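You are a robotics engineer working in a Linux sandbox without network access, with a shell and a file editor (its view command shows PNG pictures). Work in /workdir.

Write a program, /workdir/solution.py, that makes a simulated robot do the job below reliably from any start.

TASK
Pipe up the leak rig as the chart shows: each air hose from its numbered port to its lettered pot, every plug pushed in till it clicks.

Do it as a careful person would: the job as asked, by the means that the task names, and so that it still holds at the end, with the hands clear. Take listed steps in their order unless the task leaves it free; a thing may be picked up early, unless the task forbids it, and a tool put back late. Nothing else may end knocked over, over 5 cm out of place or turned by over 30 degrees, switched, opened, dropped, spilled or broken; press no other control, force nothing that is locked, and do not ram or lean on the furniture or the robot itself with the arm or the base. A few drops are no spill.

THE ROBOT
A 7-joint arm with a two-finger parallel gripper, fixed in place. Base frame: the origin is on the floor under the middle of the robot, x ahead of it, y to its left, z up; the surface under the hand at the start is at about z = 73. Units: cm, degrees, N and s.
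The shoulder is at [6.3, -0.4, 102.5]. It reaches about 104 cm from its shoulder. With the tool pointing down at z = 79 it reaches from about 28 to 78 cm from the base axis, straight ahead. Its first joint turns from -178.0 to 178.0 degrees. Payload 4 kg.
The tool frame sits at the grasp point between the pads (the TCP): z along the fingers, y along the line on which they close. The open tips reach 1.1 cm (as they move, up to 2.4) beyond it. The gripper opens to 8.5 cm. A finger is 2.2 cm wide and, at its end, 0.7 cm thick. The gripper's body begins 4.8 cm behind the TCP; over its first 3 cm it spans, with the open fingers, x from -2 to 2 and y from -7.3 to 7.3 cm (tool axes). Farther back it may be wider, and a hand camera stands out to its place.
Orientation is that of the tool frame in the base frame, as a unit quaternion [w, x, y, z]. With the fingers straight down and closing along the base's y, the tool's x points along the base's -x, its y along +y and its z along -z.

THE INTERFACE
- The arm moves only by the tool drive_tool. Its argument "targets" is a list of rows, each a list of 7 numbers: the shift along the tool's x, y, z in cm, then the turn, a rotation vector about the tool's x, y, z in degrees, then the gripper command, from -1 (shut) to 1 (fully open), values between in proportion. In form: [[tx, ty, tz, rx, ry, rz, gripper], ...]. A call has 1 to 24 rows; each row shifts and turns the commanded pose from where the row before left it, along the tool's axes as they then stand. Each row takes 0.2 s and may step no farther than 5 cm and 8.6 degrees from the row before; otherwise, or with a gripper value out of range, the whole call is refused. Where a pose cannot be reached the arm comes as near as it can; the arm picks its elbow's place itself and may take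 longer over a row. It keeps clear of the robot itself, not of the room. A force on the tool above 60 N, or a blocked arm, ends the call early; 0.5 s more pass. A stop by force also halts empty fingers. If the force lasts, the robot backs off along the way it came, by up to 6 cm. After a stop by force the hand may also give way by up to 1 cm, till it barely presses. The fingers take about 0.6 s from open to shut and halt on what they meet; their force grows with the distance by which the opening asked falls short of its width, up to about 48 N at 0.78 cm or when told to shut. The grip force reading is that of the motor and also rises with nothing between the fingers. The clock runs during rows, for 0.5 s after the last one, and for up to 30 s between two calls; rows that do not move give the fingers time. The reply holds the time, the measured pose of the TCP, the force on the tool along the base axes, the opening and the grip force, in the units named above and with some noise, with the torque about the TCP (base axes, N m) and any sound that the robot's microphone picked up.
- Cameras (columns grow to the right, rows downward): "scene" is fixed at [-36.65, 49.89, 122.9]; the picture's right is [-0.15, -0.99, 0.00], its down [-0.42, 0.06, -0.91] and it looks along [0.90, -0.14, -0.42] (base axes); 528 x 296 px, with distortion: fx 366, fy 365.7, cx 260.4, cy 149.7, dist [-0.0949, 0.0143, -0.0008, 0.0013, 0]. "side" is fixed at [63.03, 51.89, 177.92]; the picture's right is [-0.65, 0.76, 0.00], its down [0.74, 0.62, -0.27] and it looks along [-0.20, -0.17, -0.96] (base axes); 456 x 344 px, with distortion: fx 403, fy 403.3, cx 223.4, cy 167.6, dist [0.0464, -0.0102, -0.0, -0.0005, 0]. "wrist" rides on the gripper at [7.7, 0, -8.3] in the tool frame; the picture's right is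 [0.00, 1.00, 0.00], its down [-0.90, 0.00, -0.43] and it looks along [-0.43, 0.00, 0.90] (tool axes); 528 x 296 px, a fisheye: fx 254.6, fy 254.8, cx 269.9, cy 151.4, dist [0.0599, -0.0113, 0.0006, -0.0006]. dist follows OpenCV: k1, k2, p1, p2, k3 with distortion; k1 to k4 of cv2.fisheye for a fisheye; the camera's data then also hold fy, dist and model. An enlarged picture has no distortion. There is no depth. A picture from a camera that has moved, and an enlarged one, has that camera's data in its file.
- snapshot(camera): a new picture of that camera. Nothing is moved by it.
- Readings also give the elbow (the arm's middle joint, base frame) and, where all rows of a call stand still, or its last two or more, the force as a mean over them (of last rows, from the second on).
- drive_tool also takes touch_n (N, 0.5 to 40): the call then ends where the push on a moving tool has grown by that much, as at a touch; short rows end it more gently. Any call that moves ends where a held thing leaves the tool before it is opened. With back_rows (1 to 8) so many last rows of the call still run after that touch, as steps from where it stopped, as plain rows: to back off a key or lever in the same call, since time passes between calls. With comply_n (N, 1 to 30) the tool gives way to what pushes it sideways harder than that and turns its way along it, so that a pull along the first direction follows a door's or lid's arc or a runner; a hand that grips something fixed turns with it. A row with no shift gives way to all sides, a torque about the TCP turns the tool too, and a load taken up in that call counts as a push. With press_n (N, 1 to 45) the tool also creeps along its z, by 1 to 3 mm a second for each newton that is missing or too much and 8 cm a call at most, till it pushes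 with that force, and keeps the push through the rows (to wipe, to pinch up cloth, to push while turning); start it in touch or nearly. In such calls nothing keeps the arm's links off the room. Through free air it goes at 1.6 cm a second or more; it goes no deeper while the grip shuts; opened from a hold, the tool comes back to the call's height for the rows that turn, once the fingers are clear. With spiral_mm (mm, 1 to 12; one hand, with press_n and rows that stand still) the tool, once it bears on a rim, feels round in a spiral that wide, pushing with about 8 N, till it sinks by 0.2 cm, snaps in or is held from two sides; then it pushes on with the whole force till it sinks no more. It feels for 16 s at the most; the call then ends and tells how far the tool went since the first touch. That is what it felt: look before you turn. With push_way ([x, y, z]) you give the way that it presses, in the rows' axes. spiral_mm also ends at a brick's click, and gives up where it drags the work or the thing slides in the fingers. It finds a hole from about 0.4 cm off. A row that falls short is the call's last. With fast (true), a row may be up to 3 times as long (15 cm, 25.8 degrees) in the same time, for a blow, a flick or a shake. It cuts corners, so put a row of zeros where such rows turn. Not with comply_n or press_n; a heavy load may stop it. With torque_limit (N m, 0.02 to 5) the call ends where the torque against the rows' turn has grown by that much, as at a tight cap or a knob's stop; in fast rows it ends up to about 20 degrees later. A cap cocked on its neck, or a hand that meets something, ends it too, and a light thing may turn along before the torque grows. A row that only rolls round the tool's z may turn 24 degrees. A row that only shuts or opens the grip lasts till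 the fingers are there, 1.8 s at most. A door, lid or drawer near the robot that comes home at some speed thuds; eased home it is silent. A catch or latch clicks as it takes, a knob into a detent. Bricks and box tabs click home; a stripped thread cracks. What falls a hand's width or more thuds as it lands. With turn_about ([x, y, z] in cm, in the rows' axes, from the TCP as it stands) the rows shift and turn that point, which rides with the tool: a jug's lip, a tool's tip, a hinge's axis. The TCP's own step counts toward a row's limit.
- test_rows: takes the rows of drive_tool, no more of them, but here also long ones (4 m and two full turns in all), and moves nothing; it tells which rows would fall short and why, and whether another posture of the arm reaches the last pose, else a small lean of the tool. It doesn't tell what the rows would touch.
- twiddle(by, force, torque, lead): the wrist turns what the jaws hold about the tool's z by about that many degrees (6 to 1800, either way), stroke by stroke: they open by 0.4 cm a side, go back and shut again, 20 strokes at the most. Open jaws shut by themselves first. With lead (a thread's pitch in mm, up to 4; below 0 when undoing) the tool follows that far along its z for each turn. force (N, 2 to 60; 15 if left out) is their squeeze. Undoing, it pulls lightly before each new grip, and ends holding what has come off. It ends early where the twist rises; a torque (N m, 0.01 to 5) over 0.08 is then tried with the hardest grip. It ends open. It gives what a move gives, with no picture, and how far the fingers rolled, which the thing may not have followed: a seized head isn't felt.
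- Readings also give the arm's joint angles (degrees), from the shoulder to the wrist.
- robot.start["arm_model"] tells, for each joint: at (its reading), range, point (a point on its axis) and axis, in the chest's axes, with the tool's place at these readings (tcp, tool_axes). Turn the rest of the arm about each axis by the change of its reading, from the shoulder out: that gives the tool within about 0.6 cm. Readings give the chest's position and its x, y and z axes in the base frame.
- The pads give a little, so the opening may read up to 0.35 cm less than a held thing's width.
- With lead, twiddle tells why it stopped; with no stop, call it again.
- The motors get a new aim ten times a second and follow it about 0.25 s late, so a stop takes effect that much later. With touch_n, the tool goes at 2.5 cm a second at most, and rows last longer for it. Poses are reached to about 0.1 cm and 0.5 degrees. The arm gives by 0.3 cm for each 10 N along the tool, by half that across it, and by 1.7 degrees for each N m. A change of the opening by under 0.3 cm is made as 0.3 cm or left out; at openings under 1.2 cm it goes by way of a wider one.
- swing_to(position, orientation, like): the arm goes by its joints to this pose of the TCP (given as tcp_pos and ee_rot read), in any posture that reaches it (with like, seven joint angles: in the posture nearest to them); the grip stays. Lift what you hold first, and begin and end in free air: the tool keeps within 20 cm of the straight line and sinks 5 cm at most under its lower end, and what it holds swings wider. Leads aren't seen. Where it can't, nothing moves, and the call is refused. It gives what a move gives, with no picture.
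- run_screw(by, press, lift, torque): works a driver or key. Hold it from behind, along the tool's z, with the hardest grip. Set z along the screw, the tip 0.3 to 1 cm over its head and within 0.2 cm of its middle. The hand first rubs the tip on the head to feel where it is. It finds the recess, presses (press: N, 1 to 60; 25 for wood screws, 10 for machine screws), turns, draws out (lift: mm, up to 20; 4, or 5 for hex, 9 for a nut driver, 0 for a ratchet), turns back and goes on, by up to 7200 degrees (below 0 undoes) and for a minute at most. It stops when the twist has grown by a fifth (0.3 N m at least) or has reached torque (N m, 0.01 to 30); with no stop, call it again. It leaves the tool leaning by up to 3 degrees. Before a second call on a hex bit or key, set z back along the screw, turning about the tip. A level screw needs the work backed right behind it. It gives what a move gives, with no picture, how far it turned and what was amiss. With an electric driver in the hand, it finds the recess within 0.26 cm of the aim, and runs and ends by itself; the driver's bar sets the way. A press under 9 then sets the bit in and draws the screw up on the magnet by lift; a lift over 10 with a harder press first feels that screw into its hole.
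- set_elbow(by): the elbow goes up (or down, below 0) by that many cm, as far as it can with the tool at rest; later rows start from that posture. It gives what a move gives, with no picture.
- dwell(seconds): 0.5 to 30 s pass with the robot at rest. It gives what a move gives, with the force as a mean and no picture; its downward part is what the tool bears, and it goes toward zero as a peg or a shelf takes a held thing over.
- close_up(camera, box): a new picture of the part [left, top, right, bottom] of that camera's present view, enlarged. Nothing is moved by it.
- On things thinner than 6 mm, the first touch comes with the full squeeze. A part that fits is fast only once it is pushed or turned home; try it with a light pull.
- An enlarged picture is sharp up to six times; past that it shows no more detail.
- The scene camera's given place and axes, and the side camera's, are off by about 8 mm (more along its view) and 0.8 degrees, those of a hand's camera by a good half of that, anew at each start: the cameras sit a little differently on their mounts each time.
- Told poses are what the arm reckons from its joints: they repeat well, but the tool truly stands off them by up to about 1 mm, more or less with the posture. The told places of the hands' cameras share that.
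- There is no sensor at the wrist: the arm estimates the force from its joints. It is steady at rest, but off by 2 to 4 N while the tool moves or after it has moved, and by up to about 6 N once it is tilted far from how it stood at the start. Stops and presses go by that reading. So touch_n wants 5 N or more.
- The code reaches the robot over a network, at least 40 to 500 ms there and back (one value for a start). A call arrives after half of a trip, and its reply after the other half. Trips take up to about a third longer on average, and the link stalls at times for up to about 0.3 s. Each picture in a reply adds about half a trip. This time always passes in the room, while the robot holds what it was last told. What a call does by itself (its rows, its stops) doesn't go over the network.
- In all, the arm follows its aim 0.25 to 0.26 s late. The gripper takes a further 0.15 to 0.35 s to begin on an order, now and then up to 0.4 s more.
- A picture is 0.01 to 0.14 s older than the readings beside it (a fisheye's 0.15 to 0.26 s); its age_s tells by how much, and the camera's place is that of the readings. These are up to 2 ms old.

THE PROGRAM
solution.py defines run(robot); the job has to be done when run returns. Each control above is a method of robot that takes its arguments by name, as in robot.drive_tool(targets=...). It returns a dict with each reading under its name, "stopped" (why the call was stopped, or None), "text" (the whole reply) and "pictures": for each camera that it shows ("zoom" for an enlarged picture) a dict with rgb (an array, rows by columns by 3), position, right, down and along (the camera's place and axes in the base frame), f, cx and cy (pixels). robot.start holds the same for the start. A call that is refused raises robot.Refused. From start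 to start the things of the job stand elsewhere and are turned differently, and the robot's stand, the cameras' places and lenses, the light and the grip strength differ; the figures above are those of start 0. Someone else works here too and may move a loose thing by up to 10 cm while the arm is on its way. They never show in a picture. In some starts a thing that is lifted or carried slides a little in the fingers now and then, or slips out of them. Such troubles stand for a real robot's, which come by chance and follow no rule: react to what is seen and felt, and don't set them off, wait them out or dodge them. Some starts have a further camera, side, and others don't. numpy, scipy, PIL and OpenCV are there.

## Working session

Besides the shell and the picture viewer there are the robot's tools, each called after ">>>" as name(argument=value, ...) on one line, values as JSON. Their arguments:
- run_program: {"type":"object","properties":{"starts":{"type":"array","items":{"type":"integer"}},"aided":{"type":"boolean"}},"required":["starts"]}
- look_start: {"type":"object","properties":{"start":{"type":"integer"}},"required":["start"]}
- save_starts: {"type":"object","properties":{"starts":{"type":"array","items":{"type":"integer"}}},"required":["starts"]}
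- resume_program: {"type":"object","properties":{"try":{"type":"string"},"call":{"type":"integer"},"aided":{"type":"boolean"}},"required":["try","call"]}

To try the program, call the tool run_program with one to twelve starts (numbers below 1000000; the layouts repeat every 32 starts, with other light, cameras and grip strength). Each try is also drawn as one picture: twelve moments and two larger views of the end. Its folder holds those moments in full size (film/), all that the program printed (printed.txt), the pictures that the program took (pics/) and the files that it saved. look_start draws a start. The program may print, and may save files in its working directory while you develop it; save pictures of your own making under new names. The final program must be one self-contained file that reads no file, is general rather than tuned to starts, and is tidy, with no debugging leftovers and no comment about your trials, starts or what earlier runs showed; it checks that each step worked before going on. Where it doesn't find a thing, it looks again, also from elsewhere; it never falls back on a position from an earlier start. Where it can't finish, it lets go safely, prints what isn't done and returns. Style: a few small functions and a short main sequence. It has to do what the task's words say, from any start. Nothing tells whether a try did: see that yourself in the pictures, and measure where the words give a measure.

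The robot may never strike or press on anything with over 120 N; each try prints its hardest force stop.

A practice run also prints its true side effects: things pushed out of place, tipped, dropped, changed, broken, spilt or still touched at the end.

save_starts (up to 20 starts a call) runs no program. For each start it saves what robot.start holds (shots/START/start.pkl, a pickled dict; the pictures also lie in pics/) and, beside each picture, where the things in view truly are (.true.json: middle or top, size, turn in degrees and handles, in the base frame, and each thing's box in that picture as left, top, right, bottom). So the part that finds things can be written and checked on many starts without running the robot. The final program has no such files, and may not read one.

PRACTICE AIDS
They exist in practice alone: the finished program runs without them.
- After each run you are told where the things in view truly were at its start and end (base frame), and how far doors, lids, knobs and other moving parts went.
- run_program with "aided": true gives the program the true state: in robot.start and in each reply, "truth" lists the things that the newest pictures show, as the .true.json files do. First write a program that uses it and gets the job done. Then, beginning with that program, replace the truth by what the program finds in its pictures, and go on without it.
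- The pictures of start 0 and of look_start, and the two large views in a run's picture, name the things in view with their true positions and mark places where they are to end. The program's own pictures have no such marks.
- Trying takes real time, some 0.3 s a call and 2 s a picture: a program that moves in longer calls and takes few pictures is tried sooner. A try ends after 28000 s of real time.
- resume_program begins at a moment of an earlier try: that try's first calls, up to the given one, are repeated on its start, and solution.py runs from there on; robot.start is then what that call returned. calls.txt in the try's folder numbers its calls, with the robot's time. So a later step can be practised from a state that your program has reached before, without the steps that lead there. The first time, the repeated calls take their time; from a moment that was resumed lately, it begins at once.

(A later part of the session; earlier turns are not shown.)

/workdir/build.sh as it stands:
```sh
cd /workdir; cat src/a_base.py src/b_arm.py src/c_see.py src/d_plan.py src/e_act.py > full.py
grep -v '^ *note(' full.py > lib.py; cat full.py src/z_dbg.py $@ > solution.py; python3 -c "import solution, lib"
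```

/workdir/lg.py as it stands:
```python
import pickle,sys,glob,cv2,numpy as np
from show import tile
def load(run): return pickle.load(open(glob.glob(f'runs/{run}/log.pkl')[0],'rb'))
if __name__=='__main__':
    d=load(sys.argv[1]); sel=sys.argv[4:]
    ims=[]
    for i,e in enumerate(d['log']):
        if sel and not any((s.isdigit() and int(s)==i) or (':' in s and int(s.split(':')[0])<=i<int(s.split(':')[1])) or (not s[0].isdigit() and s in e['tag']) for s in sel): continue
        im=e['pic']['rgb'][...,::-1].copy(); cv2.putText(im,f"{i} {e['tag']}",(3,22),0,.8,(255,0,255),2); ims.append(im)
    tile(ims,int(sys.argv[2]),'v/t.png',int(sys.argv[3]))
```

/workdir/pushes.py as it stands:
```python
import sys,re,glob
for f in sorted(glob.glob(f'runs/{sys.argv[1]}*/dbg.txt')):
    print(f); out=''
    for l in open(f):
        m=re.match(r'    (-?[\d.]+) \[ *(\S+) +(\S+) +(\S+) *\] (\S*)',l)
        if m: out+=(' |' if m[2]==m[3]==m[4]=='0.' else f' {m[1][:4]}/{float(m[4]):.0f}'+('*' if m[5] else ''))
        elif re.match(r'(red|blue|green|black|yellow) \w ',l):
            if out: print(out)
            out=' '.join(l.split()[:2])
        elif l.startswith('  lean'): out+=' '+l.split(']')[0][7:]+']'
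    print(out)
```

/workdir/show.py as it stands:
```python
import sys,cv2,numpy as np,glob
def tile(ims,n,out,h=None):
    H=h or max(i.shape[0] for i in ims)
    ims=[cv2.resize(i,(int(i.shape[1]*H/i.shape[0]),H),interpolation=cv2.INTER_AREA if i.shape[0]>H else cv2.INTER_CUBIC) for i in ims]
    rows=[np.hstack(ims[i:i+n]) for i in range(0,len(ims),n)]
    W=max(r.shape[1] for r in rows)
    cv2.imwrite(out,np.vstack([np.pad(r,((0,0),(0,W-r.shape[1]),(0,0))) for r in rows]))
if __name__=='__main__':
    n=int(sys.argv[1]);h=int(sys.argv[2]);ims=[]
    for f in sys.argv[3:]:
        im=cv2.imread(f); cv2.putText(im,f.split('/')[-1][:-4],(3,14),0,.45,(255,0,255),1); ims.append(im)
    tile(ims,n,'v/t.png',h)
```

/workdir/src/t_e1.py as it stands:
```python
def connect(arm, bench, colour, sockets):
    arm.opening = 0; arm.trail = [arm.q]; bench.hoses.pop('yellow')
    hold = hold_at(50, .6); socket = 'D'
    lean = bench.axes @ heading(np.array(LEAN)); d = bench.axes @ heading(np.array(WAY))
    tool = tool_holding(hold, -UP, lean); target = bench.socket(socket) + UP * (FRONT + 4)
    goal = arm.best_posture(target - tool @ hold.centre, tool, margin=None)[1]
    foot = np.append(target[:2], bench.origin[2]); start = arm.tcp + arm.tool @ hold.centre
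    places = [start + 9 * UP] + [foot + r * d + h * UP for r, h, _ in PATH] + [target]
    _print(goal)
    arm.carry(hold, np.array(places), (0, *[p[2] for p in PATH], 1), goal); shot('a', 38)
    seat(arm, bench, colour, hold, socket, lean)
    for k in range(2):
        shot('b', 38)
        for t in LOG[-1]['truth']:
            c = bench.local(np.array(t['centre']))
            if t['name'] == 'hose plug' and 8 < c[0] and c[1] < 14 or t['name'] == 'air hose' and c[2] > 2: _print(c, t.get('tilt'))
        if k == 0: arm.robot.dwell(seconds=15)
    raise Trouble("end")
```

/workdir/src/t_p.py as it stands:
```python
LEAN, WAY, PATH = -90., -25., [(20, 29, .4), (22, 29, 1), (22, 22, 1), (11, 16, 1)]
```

View /workdir/v/t.png

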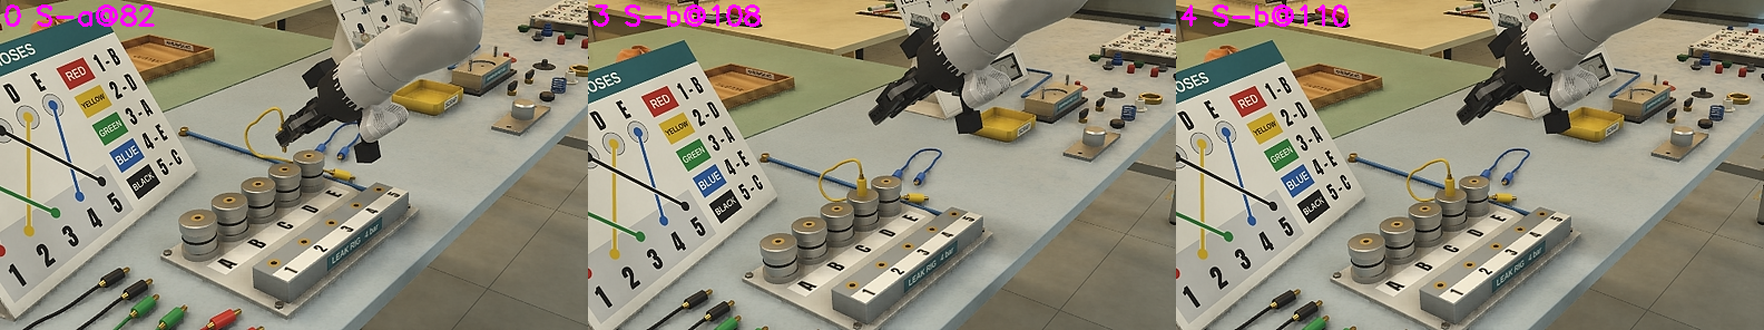

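```bash
cd /workdir && echo "LEAN, WAY, PATH = 180., -30., [(22, 29, .4), (27, 29, 1), (27, 21, 1), (17, 16, 1), (8, 13, 1)]" > src/t_p.py; sh build.sh src/t_res.py src/t_e1.py src/t_p.py
```

```text
(no output)
```

>>> resume_program(try="018_start0", call=93, aided=true)

```text
start 0: the program ran to its end; ended at 284 s after 42 calls; force stops 0; side effects: none; picture: runs/023_start0/film.png
truly, at the start (base frame, cm): air hose middle [21.2, 58.3, 73.3]; hose plug middle [24.6, 49.2, 73.7], turned 48.0 degrees; hose plug middle [28.2, 51.6, 73.7], turned 57.0 degrees; air hose middle [65.4, 17.0, 73.3]; hose plug middle [56.2, 20.2, 73.7], turned -134.0 degrees; hose plug middle [58.5, 23.9, 73.7], turned 91.0 degrees; air hose middle [23.5, 65.1, 73.3]; hose plug middle [29.4, 57.5, 73.7], turned 83.0 degrees; hose plug middle [32.2, 60.9, 73.7], turned -158.0 degrees; air hose middle [81.0, 27.7, 73.3]; hose plug middle [71.6, 30.0, 73.7], turned -169.0 degrees; hose plug middle [73.6, 33.9, 73.7], turned 75.0 degrees; air hose middle [30.7, 70.4, 73.3]; hose plug middle [35.8, 62.2, 73.7], turned 83.0 degrees; hose plug middle [38.9, 65.3, 73.7], turned 162.0 degrees
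truly, at the end (base frame, cm): air hose middle [21.2, 58.3, 73.3]; hose plug middle [24.6, 49.2, 73.7], turned 48.0 degrees; hose plug middle [28.2, 51.6, 73.7], turned 57.0 degrees; air hose middle [63.0, 39.4, 81.1]; hose plug middle [55.9, 41.7, 80.1], turned -46.0 degrees; hose plug middle [60.7, 30.3, 74.1], turned -21.0 degrees; air hose middle [23.5, 65.1, 73.3]; hose plug middle [29.4, 57.5, 73.7], turned 83.0 degrees; hose plug middle [32.2, 60.9, 73.7], turned -158.0 degrees; air hose middle [81.0, 27.7, 73.3]; hose plug middle [71.6, 30.0, 73.7], turned -169.0 degrees; hose plug middle [73.6, 33.9, 73.7], turned 75.0 degrees; air hose middle [30.7, 70.4, 73.3]; hose plug middle [35.8, 62.2, 73.7], turned 83.0 degrees; hose plug middle [38.9, 65.3, 73.7], turned 162.0 degrees; hose chart middle [55.4, 74.0, 86.3], turned -29.0 degrees
[61.88 67.7   0.01 46.58 47.33 86.32 61.07]
[12.7  16.42  8.02] None
[17.48  8.34  1.02] 69
[12.7  16.42  8.02] None
[17.48  8.34  1.02] 69
end @ 109
seated D goes 0 real 88
```

```bash
cd /workdir && python3 lg.py 023_start0 3 330 S-a S-b; python3 pushes.py 02[23]
```

```text
runs/022_start0/dbg.txt
 | 0.03/-1 0.18/-0 0.25/2 0.34/5 0.38/7 0.53/10 0.52/12 0.53/15 0.59/17 0.64/21 0.64/23 0.69/27 0.83/28 0.84/30 1.28/29*
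runs/023_start0/dbg.txt
 | 0.07/0 0.26/1 0.3/3 0.35/6 0.4/8 0.6/7 0.61/8 0.64/10 0.67/12 0.72/15 0.79/20 0.86/22 0.87/26 1.27/25*
```

View /workdir/v/t.png

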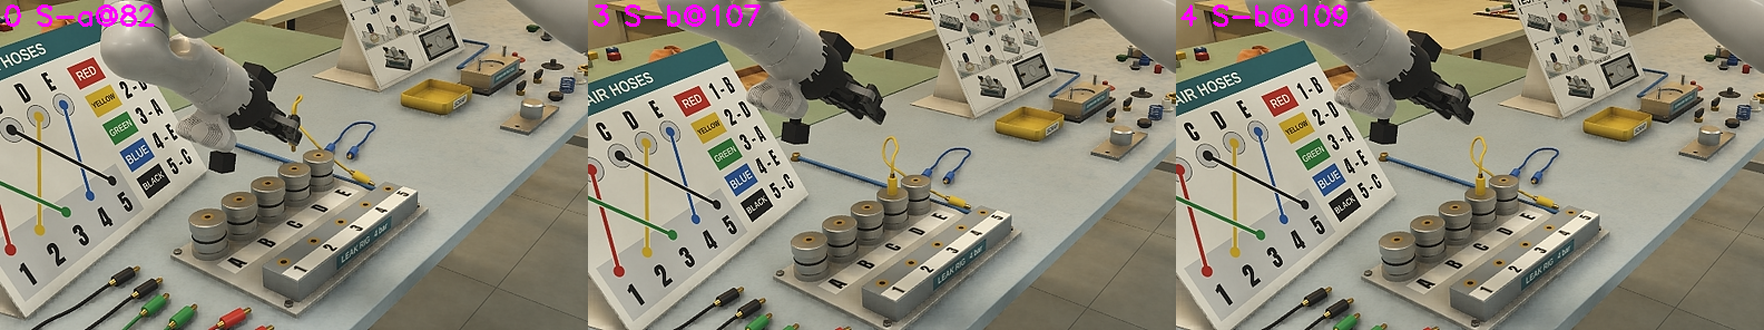

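```bash
cd /workdir && cat build.sh && wc -l src/*.py && cat src/a_base.py src/b_arm.py
```

```text
cd /workdir; cat src/a_base.py src/b_arm.py src/c_see.py src/d_plan.py src/e_act.py > full.py
grep -v '^ *note(' full.py > lib.py; cat full.py src/z_dbg.py $@ > solution.py; python3 -c "import solution, lib"
  245 src/a_base.py
  177 src/b_arm.py
  403 src/c_see.py
  129 src/d_plan.py
  218 src/e_act.py
   18 src/t_e1.py
   12 src/t_e2.py
    8 src/t_film.py
    1 src/t_p.py
    1 src/t_res.py
   33 src/t_survey.py
   71 src/z_dbg.py
 1316 total
"""Pipe up the leak rig as its chart shows, using the wrist camera.  Units: cm, degrees, N."""
from collections import namedtuple
from functools import cached_property
from itertools import product

import cv2
import numpy as np
from scipy.optimize import least_squares
from scipy.sparse.csgraph import connected_components
from scipy.spatial import ConvexHull, cKDTree
from scipy.spatial.transform import Rotation

UP = np.array([0.0, 0.0, 1.0])
COLOURS = ("red", "yellow", "green", "blue", "black")

# The rig, in its own frame: origin on the table under port 3, x along the ports, y toward the pots.
SOCKETS = {name: np.array([6.0 * (i - 2), y, z])
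           for names, y, z in (("12345", 0.0, 4.05), ("ABCDE", 13.0, 6.05)) for i, name in enumerate(names)}
# Its solid parts stand on the table: x, y, half length, half width, rounding, height.
RIG_PARTS = [(0, 6, 15.7, 10.9, 0, 0.8), (0, -1, 14, 2.8, 0, 4.05), (14.7, 5, 1.2, 3, 0.4, 2.6),
             *[(x, y, 0, 0, 0.7, 1.4) for x in (-14.5, 14.5) for y in (-3.8, 15.8)],
             *[(*SOCKETS[pot][:2], 0, 0, 2.5, 6.05) for pot in "ABCDE"]]

# The chart's board, in its own frame: origin at the middle of its foot, x along it, y up its slope.
CHART_LEAN, CHART_HALF, CHART_TOP, CHART_DEPTH = 30.0, 21.0, 30.6, 19.3
CHART_DOTS = {name: (-17.6 + 4.825 * i, y)
              for names, y in (("12345", 8.2), ("ABCDE", 20.6)) for i, name in enumerate(names)}

# A plug, along its axis from its middle toward its nose.
TIP, FRONT, BACK, TAIL = 2.3, 1.1, -1.65, -2.3
BARREL_RADIUS, NOSE_RADIUS = 0.75, 0.34

CAMERA_AT, CAMERA_TILT = np.array([7.7, 0.0, -8.3]), 25.5
FULL_OPENING = 8.5

Plug = namedtuple("Plug", "colour centre axis quality")
Hold = namedtuple("Hold", "centre axis")   # a plug's pose in the tool frame
Grasp = namedtuple("Grasp", "plug hold opening tool q cost")


class Trouble(Exception):
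    """A step did not work."""


# ---------------------------------------------------------------- geometry

def norm(v):
    return np.linalg.norm(v, axis=-1)


def unit(v):
    return v / np.maximum(norm(v), 1e-9)[..., None]


def across(v, axis):
    """The part of v at right angles to a unit axis."""
    return v - axis * np.sum(v * axis, axis=-1, keepdims=True)


def frame(z, x):
    """Axes (as columns) with the given z, and x as near to the given one as can be."""
    z = unit(z)
    z, x = np.broadcast_arrays(z, unit(across(x, z)))
    return np.stack([x, np.cross(z, x), z], axis=-1)


def heading(degrees):
    angle = np.radians(degrees)
    return np.stack([np.cos(angle), np.sin(angle), np.zeros_like(angle)], axis=-1)


def bearing(v):
    return np.degrees(np.arctan2(v[..., 1], v[..., 0]))


def turn(rotvec):
    """The rotation matrix of a rotation vector in degrees."""
    return Rotation.from_rotvec(rotvec, degrees=True).as_matrix()


def turn_between(start, goal):
    """The rotation vector, in degrees about the axes of start, that leads to goal."""
    return Rotation.from_matrix(start.T @ goal).as_rotvec(degrees=True)


def grid(*ranges):
    """All combinations of the given values, one to a row."""
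    return np.stack(np.meshgrid(*ranges, indexing="ij"), axis=-1).reshape(-1, len(ranges)).astype(float)


def hand_spheres(opening):
    """The hand as spheres (x, y, z, radius) in the tool frame."""
    y = opening / 2
    half = [*[(x, y + 0.33, z, 0.33) for x in (-0.78, 0, 0.78) for z in (2.02, 1.2, 0.4, -0.4, -1.1)],
            *[(x, y + 0.85, z, 0.5) for x in (-0.6, 0.6) for z in (1.3, 0.3, -0.7)],
            *[(x, y + out, -2.3, 1.0) for x in (-0.4, 0.4) for out in (1.0, 2.1)],
            (0, y / 2 + 1.3, -4.7, 1.7), (0, y / 2 + 3.4, -4.7, 1.7), (0, 1.6, -7.0, 2.0), (0, 4.7, -7.3, 2.0),
            (0, 2.3, -10, 2.3), (-4.2, 0.6, -9.7, 1.5), (-4.2, 0.6, -11.3, 1.5), (5.6, 2.6, -15.5, 2.4)]
    middle = [(8.2, 0, -10, 2.0), (6, 0, -12.5, 1.6), (0, 0, -12.5, 3.9), (0, 0, -17, 4.4),
              (0, 0, -22, 4.6), (0, 0, -27, 5.0), (0, 0, -31, 5.5)]
    return np.vstack([half, np.array(half) * [1, -1, 1, 1], middle])


class Chain:
    """The arm's kinematics, for many postures at once."""

    SWIVELS = (-70, -50, -30, -15, 0, 15, 30, 50, 70)

    def __init__(self, start):
        model, chest = start["arm_model"], np.array(start["chest axes"]).T
        self.rest = np.array(model["at"])
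        self.low, self.high = np.array(model["range"]).T
        self.points = np.array(model["point"]) @ chest.T + start["chest position"]
        self.axes = unit(np.array(model["axis"]) @ chest.T)
        self.tcp = chest @ model["tcp"] + start["chest position"]
        self.tool = chest @ np.array(model["tool_axes"]).T
        tcp, self.upright_tool, joints, axes = (value[0] for value in self.forward(np.zeros((1, 7))))
        self.shoulder = np.append(joints[0, :2], joints[1, 2])
        self.upper, self.fore, self.hand = np.diff([*joints[1::2, 2], tcp[2]])
        self.signs = np.sign(axes.sum(axis=1))

    def forward(self, q):
        """The TCP, the tool's axes, and each joint's point and axis."""
        rotation, shift, joints, axes = np.tile(np.eye(3), (len(q), 1, 1)), 0.0, [], []
        for angle, point, axis in zip((q - self.rest).T, self.points, self.axes):
            joints.append(rotation @ point + shift)
            axes.append(rotation @ axis)
            rotation = rotation @ turn(np.outer(angle, axis))
            shift = joints[-1] - rotation @ point
        return rotation @ self.tcp + shift, rotation @ self.tool, np.stack(joints, 1), np.stack(axes, 1)

    def rough_postures(self, tcp, tool, swivel, flip):
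        """The closed-form solution for an arm without sideways offsets."""
        reach = tcp - self.hand * tool[..., 2] - self.shoulder
        length, along = norm(reach), unit(reach)
        cosine = (self.upper ** 2 + length ** 2 - self.fore ** 2) / (2 * self.upper * length)
        cosine = np.clip(cosine, -0.999, 0.999)[:, None]
        out = np.einsum("nij,nj->ni", turn(along * swivel[:, None]), unit(across(UP, along)))
        upper = frame(along * cosine + out * np.sqrt(1 - cosine ** 2), -out)
        fore = np.einsum("nij,ni->nj", upper, reach) - self.upper * UP
        bend = np.degrees(np.arctan2(fore[:, 0], fore[:, 2]))
        wrist = (upper @ turn(np.outer(bend, [0, 1, 0]))).transpose(0, 2, 1) @ tool @ self.upright_tool.T

        def angles(m, mirrored):
            sign = np.where(mirrored, -1.0, 1.0)
            return np.degrees([np.arctan2(sign * m[:, 1, 2], sign * m[:, 0, 2]),
                               sign * np.arccos(np.clip(m[:, 2, 2], -1, 1)),
                               np.arctan2(sign * m[:, 2, 1], -sign * m[:, 2, 0])]).T
        backward = np.sum(upper[:, :2, 2] * along[:, :2], axis=1) < 0
        return np.column_stack([angles(upper, backward), bend, angles(wrist, flip)]) * self.signs

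    def refine(self, q, tcp, tool, point=np.zeros(3), pull=0.0, steps=4):
        """Newton steps that bring a point of the tool to a place, and the error that is left.

        With a pull, the joints stay near to where they began and the tool's direction gives way."""
        start, scale = q, 5 if pull else 30
        for _ in range(steps):
            at, axes_at, joints, axes = self.forward(q)
            at = at + axes_at @ point
            rotation = Rotation.from_matrix(tool @ axes_at.transpose(0, 2, 1)).as_rotvec()
            error = np.hstack([(tcp - at) / scale, rotation])
            jacobian = np.concatenate([np.cross(axes, at[:, None] - joints) / scale, axes], axis=2)
            gram = jacobian @ jacobian.transpose(0, 2, 1) + (pull + 1e-3) * np.eye(7)
            step = np.linalg.solve(gram, jacobian @ error[..., None] - pull * np.radians(q - start)[..., None])
            q = np.clip(q + np.degrees(step[..., 0]).clip(-12, 12), self.low + 3, self.high - 3)
        return q, norm(tcp - at) + (0 if pull else 30 * norm(rotation))

    def stretch(self, tcp, tool):
        """How far the wrist is from the shoulder, as a share of the arm's length."""
        return norm(tcp - self.hand * tool[..., 2] - self.shoulder) / (self.upper + self.fore)

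    def postures(self, tcp, tool):
        """Postures that reach the poses: the pose's index, the joint angles and how awkward they are."""
        index, swivel, flip = grid(range(len(tcp)), self.SWIVELS, (0, 1)).T
        index = index.astype(int)
        tcp, tool = tcp[index], tool[index]
        q = self.rough_postures(tcp, tool, swivel, flip > 0)
        q, error = self.refine(q, tcp, tool)
        room = np.minimum(q - self.low, self.high - q)
        room[:, 3] = np.minimum(q[:, 3] - 12, room[:, 3])
        awkward = (np.sum(np.clip(1 - room / 25, 0, 1) ** 2, axis=1) * 3 + (swivel / 70) ** 2
                   + np.clip(1 - np.abs(q[:, 5]) / 25, 0, 1) + np.clip(np.abs(q[:, 4]) / 60 - 1.5, 0, 2))
        good = (error < 0.1) & (room.min(axis=1) > 4)
        return index[good], q[good], awkward[good]


# ---------------------------------------------------------------- what stands on the table

class Bench:
    """What is known of the rig, the chart and the hoses."""

    def __init__(self, table):
        self.origin, self.axes = UP * table, np.eye(3)
        self.found = False
        self.chart = None       # origin and axes of the board
        self.seated = {}        # socket name -> colour
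        self.hoses = {}         # colour -> points seen on that hose
        self.last_seen = {}     # colour -> where a loose plug of it was
        self.edges = None       # half planes round the part of the table that is known

    def world(self, points):
        return np.asarray(points, float) @ self.axes.T + self.origin

    def local(self, points):
        return (points - self.origin) @ self.axes

    def socket(self, name):
        return self.world(SOCKETS[name])

    def inland(self, points):
        """How far the points are within the part of the table that is known."""
        return -(points[..., :2] @ self.edges[:, :2].T + self.edges[:, 2]).max(axis=-1)

    def distance(self, points, table=True):
        """How far the points are from the table, the rig, the seated plugs and the chart."""
        x, y, z = np.moveaxis(self.local(points).astype(np.float32), -1, 0)
        nearest = z if table else np.inf
        plugs = [(*SOCKETS[name][:2], 0, 0, BARREL_RADIUS, SOCKETS[name][2] + FRONT - TAIL) for name in self.seated]
        for px, py, half_x, half_y, rounding, top in (RIG_PARTS if self.found else []) + plugs:
            out_x, out_y = np.abs(x - px) - half_x, np.abs(y - py) - half_y
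            side = np.hypot(out_x.clip(0), out_y.clip(0)) + np.maximum(out_x, out_y).clip(None, 0) - rounding
            gap = np.hypot(side.clip(0), (z - top).clip(0)) + np.maximum(side, z - top).clip(None, 0)
            nearest = np.minimum(nearest, gap)
        top = CHART_TOP * np.cos(np.radians(CHART_LEAN))
        if self.chart is None:
            return np.minimum(nearest, z - top)
        offset, axes = points - self.chart[0], self.chart[1]
        behind = offset @ np.cross(UP, axes[:, 0])
        faces = [offset @ axes[:, 2], np.abs(offset @ axes[:, 0]) - CHART_HALF, z - top, behind - CHART_DEPTH]
        return np.minimum(nearest, np.max(faces, axis=0) - 0.7)

    def brushing(self, centres, radii, soft):
        """How deep the spheres reach into the soft points, summed over the last axis."""
        if not len(soft):
            return np.zeros(centres.shape[:-2])
        gap = cKDTree(soft).query(centres, distance_upper_bound=radii.max() + 1)[0]
        return np.clip(radii - gap, 0, 1.5).sum(axis=-1)

    def soft(self, without=None):
        return np.vstack([np.empty((0, 3)), *[points for colour, points in self.hoses.items() if colour != without]])


def placed(spheres, tcp, tool):
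    """The centres of tool-frame spheres at each of the poses."""
    return spheres[:, :3] @ np.swapaxes(tool, -1, -2) + tcp[..., None, :]


# ---------------------------------------------------------------- moving

class Arm:
    """Moves the robot, and keeps the pose and the opening last asked of it."""

    def __init__(self, robot, bench):
        self.robot, self.bench, self.chain = robot, bench, Chain(robot.start)
        self.opening = min(robot.start["grip_width"], FULL_OPENING)
        self.camera_error = np.zeros(6)
        self.heard, self.trail = "", []
        self.take(robot.start)
        self.aim = self.tcp, self.tool

    def take(self, reply):
        self.reply = reply
        self.tcp, self.q = np.array(reply["tcp_pos"]), np.array(reply["joint angles"])
        self.tool = Rotation.from_quat(np.roll(reply["ee_rot"], -1)).as_matrix()
        self.force = np.array(reply.get("mean force", reply["force"]))
        self.width = reply["grip_width"]
        self.heard += str(reply.get("heard", ""))

    def line(self, tcp, tool=None, opening=None, still=0, **options):
        """Go straight to a pose; tell whether nothing stopped the move."""
        start, start_tool = self.aim
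        tool = start_tool if tool is None else tool
        self.opening = self.opening if opening is None else opening
        rotation, grip = turn_between(start_tool, tool), self.opening / FULL_OPENING * 2 - 1
        count = int(max(norm(tcp - start) / 1.5, norm(rotation) / 6)) + 1
        rows = [[*(tcp - start) @ start_tool @ turn(rotation * i / count) / count, *rotation / count, grip]
                for i in range(count)] + [[0, 0, 0, 0, 0, 0, grip]] * still
        for first in range(0, len(rows), 24):
            self.take(self.robot.drive_tool(targets=np.array(rows[first:first + 24], float).tolist(), **options))
            if self.reply["stopped"] or "out of reach" in self.reply["text"]:
                self.aim = self.tcp, self.tool
                return False
        self.aim = tcp, tool
        return True

    def grip(self, opening):
        self.line(self.aim[0], opening=opening, still=2)

    def swing(self, q, splits=3):
        """Go straight through joint space, in hops short enough for the robot to keep to that way."""
        count = int(np.abs(q - self.q).max() / 60) + 1
        hops = np.linspace(self.q, q, count + 1)[1:]
        if self.room(hops).min() < -0.3:
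            raise Trouble("the arm would touch something on its way")
        for hop, tcp, tool in zip(hops, *self.chain.forward(hops)[:2]):
            orientation = np.roll(Rotation.from_matrix(tool).as_quat(), 1)
            try:
                self.take(self.robot.swing_to(position=tcp.tolist(), orientation=orientation.tolist(),
                                              like=hop.tolist()))
            except self.robot.Refused as refusal:
                if not splits:
                    raise Trouble(f"the arm can't swing there: {refusal}") from refusal
                self.swing((self.q + hop) / 2, splits - 1)
                self.swing(hop, splits - 1)
            self.aim = (self.tcp, self.tool) if self.reply["stopped"] else (tcp, tool)
            if self.reply["stopped"]:
                raise Trouble(f"a swing was stopped: {self.reply['stopped']}")

    def spheres(self, q):
        """The hand and the forearm as spheres: their centres in each posture, and their radii."""
        tcp, tool, joints, _ = self.chain.forward(q)
        hand = hand_spheres(max(self.opening, self.width))
        part = np.linspace(0, 0.8, 5)[:, None]
        forearm = joints[:, None, 3] * (1 - part) + joints[:, None, 5] * part
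        return np.concatenate([placed(hand, tcp, tool), forearm], axis=1), np.append(hand[:, 3], [6.0] * len(part))

    def room(self, q, part=slice(None)):
        """How far the hand and the forearm, or a part of their spheres, are from solid things."""
        centres, radii = self.spheres(q)
        return (self.bench.distance(centres[:, part]) - radii[part]).min(axis=1)

    def hazard(self, q, margin):
        """A cost for coming within the margin of solid things, and a lesser one for hoses."""
        centres, radii = self.spheres(q)
        lack = np.clip(margin - (self.bench.distance(centres) - radii).min(axis=1), 0, None)
        return 20 * lack + 0.3 * self.bench.brushing(centres, radii + margin, self.bench.soft())

    def effort(self, q, start=None):
        return norm((q - (self.q if start is None else start)) * [1.5, 1.5, 1, 1, 0.8, 0.8, 0.6]) / 100

    def travel(self, q):
        """Go to a posture through free air, by a detour if the straight way is not clear."""
        def cost(vias):
            path = np.concatenate([np.linspace(self.q, vias, 14)[1:], np.linspace(vias, q, 14)[1:-1]])
            return self.hazard(path.reshape(-1, 7), 2.0).reshape(len(path), -1)
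        vias = (self.q + q)[None] / 2
        allowed = self.hazard(np.array([self.q, q]), 2.0).max() + 0.2
        if cost(vias).max() > allowed:
            scatter = np.random.default_rng(0).normal(size=(200, 7)) * np.linspace(8, 40, 200)[:, None]
            vias = np.clip(vias + scatter, self.chain.low + 10, self.chain.high - 10)
            hazards = cost(vias)
            best = np.argmin(hazards.sum(axis=0) + self.effort(vias) + self.effort(vias, q))
            if hazards[:, best].max() > allowed + 20:
                raise Trouble("no clear way for the arm")
            self.swing(vias[best])
        self.swing(q)

    def best_posture(self, tcp, tool, costs=0.0, margin=2.0, start=None):
        """Of several poses, the index of the easiest one to go to, its posture and its cost; or None."""
        tcp, tool = np.reshape(tcp, (-1, 3)), np.reshape(tool, (-1, 3, 3))
        index, q, awkward = self.chain.postures(tcp, tool)
        if not len(q):
            return None
        hazard = self.hazard(q, margin) if margin else 100.0 * (self.room(q, slice(-8, None)) < 1)
        total = np.broadcast_to(costs, len(tcp))[index] + awkward + self.effort(q, start) + hazard
        total[hazard > 20] = np.inf
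        best = np.argmin(total)
        return (index[best], q[best], total[best]) if np.isfinite(total[best]) else None

    def carry(self, hold, places, shares, goal):
        """Take the held plug through the places while the posture turns, by those shares, into the goal."""
        nearer = unit((self.chain.shoulder - places[-1]) * [1, 1, 0])
        knots = np.arange(len(places) + 1)
        steps = np.linspace(0, len(places), 4 * len(places) + 1)
        start = self.tcp + self.tool @ hold.centre
        path = np.array([np.interp(steps, knots, line) for line in np.vstack([start, places]).T]).T
        blend = self.q + np.outer(np.interp(steps, knots, [0, *shares]), goal - self.q)
        bulge = np.minimum(np.minimum(steps, steps[::-1]), 1)[:, None]
        for shift in (0 * UP, 3 * nearer + 2 * UP, 7 * nearer + 4 * UP, 12 * nearer + 5 * UP):
            q, miss = self.chain.refine(blend, path + shift * bulge, self.chain.forward(blend)[1], hold.centre, 0.1, 20)
            if self.room(q[1:-1]).min() > 0.4 and miss.max() < 2:
                break
        else:
            raise Trouble("no clear way to carry the plug")
        note("  carry shift", shift, "jump", np.abs(np.diff(q, axis=0)).max().round())
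        q[-1], at_rest = goal, self.force
        for i in range(1, len(q)):
            if i % 2 == 0 or np.abs(q[i + 1] - self.q).max() > 35:
                self.trail.append(self.q)
                self.swing(q[i])
                if self.width < BARREL_RADIUS:
                    raise Trouble("the plug slipped out of the fingers")
                if norm(self.force - at_rest) > 16:
                    raise Trouble("the hose caught on something")

    def picture(self, box):
        self.take(self.robot.dwell(seconds=0.7))
        zoom = self.robot.close_up(camera="wrist", box=[float(edge) for edge in box])["pictures"]["zoom"]
        return View(zoom, self.tcp, self.tool, self.width).corrected(self.camera_error)

    def picture_at(self, point, field):
        """A picture of the field (a radius) round a point near the fingers."""
        lens = self.robot.start["pictures"]["wrist"]
        local = ((point - self.tcp) @ self.tool - CAMERA_AT) @ turn([0, -CAMERA_TILT, 0])
        middle = [lens["cx"], lens["cy"]] + lens["f"] * np.arctan2([local[1], -local[0]], local[2])
        half = lens["f"] * np.arctan2(field, norm(local))
        middle = np.clip(middle, half, np.array(lens["rgb"].shape[1::-1]) - half - 1)
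        return self.picture([*(middle - half), *(middle + half)])

    def look(self, target, direction, distance, field, roll=None):
        """A picture of the field (a radius) round the target, from about that direction; or None."""
        swerves = np.vstack([np.zeros(3), heading(np.arange(0, 360, 60)) * 0.2])
        choice = grid(np.arange(0, 360, 30), range(len(swerves)), (0, 7, 14))
        along = unit(unit(direction) + swerves[choice[:, 1].astype(int)])
        tool = frame(along, heading(choice[:, 0])) @ turn([0, CAMERA_TILT, 0])
        tcp = target - along * (distance + choice[:, 2:]) - tool @ CAMERA_AT
        costs = 2.0 * (choice[:, 1] > 0) + choice[:, 2] / 4
        if roll is not None:
            costs = costs + 4 * (1 - heading(choice[:, 0]) @ heading(roll))
        for _ in range(3):
            best = self.best_posture(tcp, tool, costs, margin=3.0)
            if best is None:
                break
            try:
                self.travel(best[1])
            except Trouble:
                costs[np.abs(choice[:, 0] - choice[best[0], 0]) < 45] = np.inf
                continue
            lens = self.robot.start["pictures"]["wrist"]
            half = min(135, lens["f"] * np.arctan2(field, distance + choice[best[0], 2]))
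            return self.picture([lens["cx"] - half, lens["cy"] - half, lens["cx"] + half, lens["cy"] + half])
        return None
```

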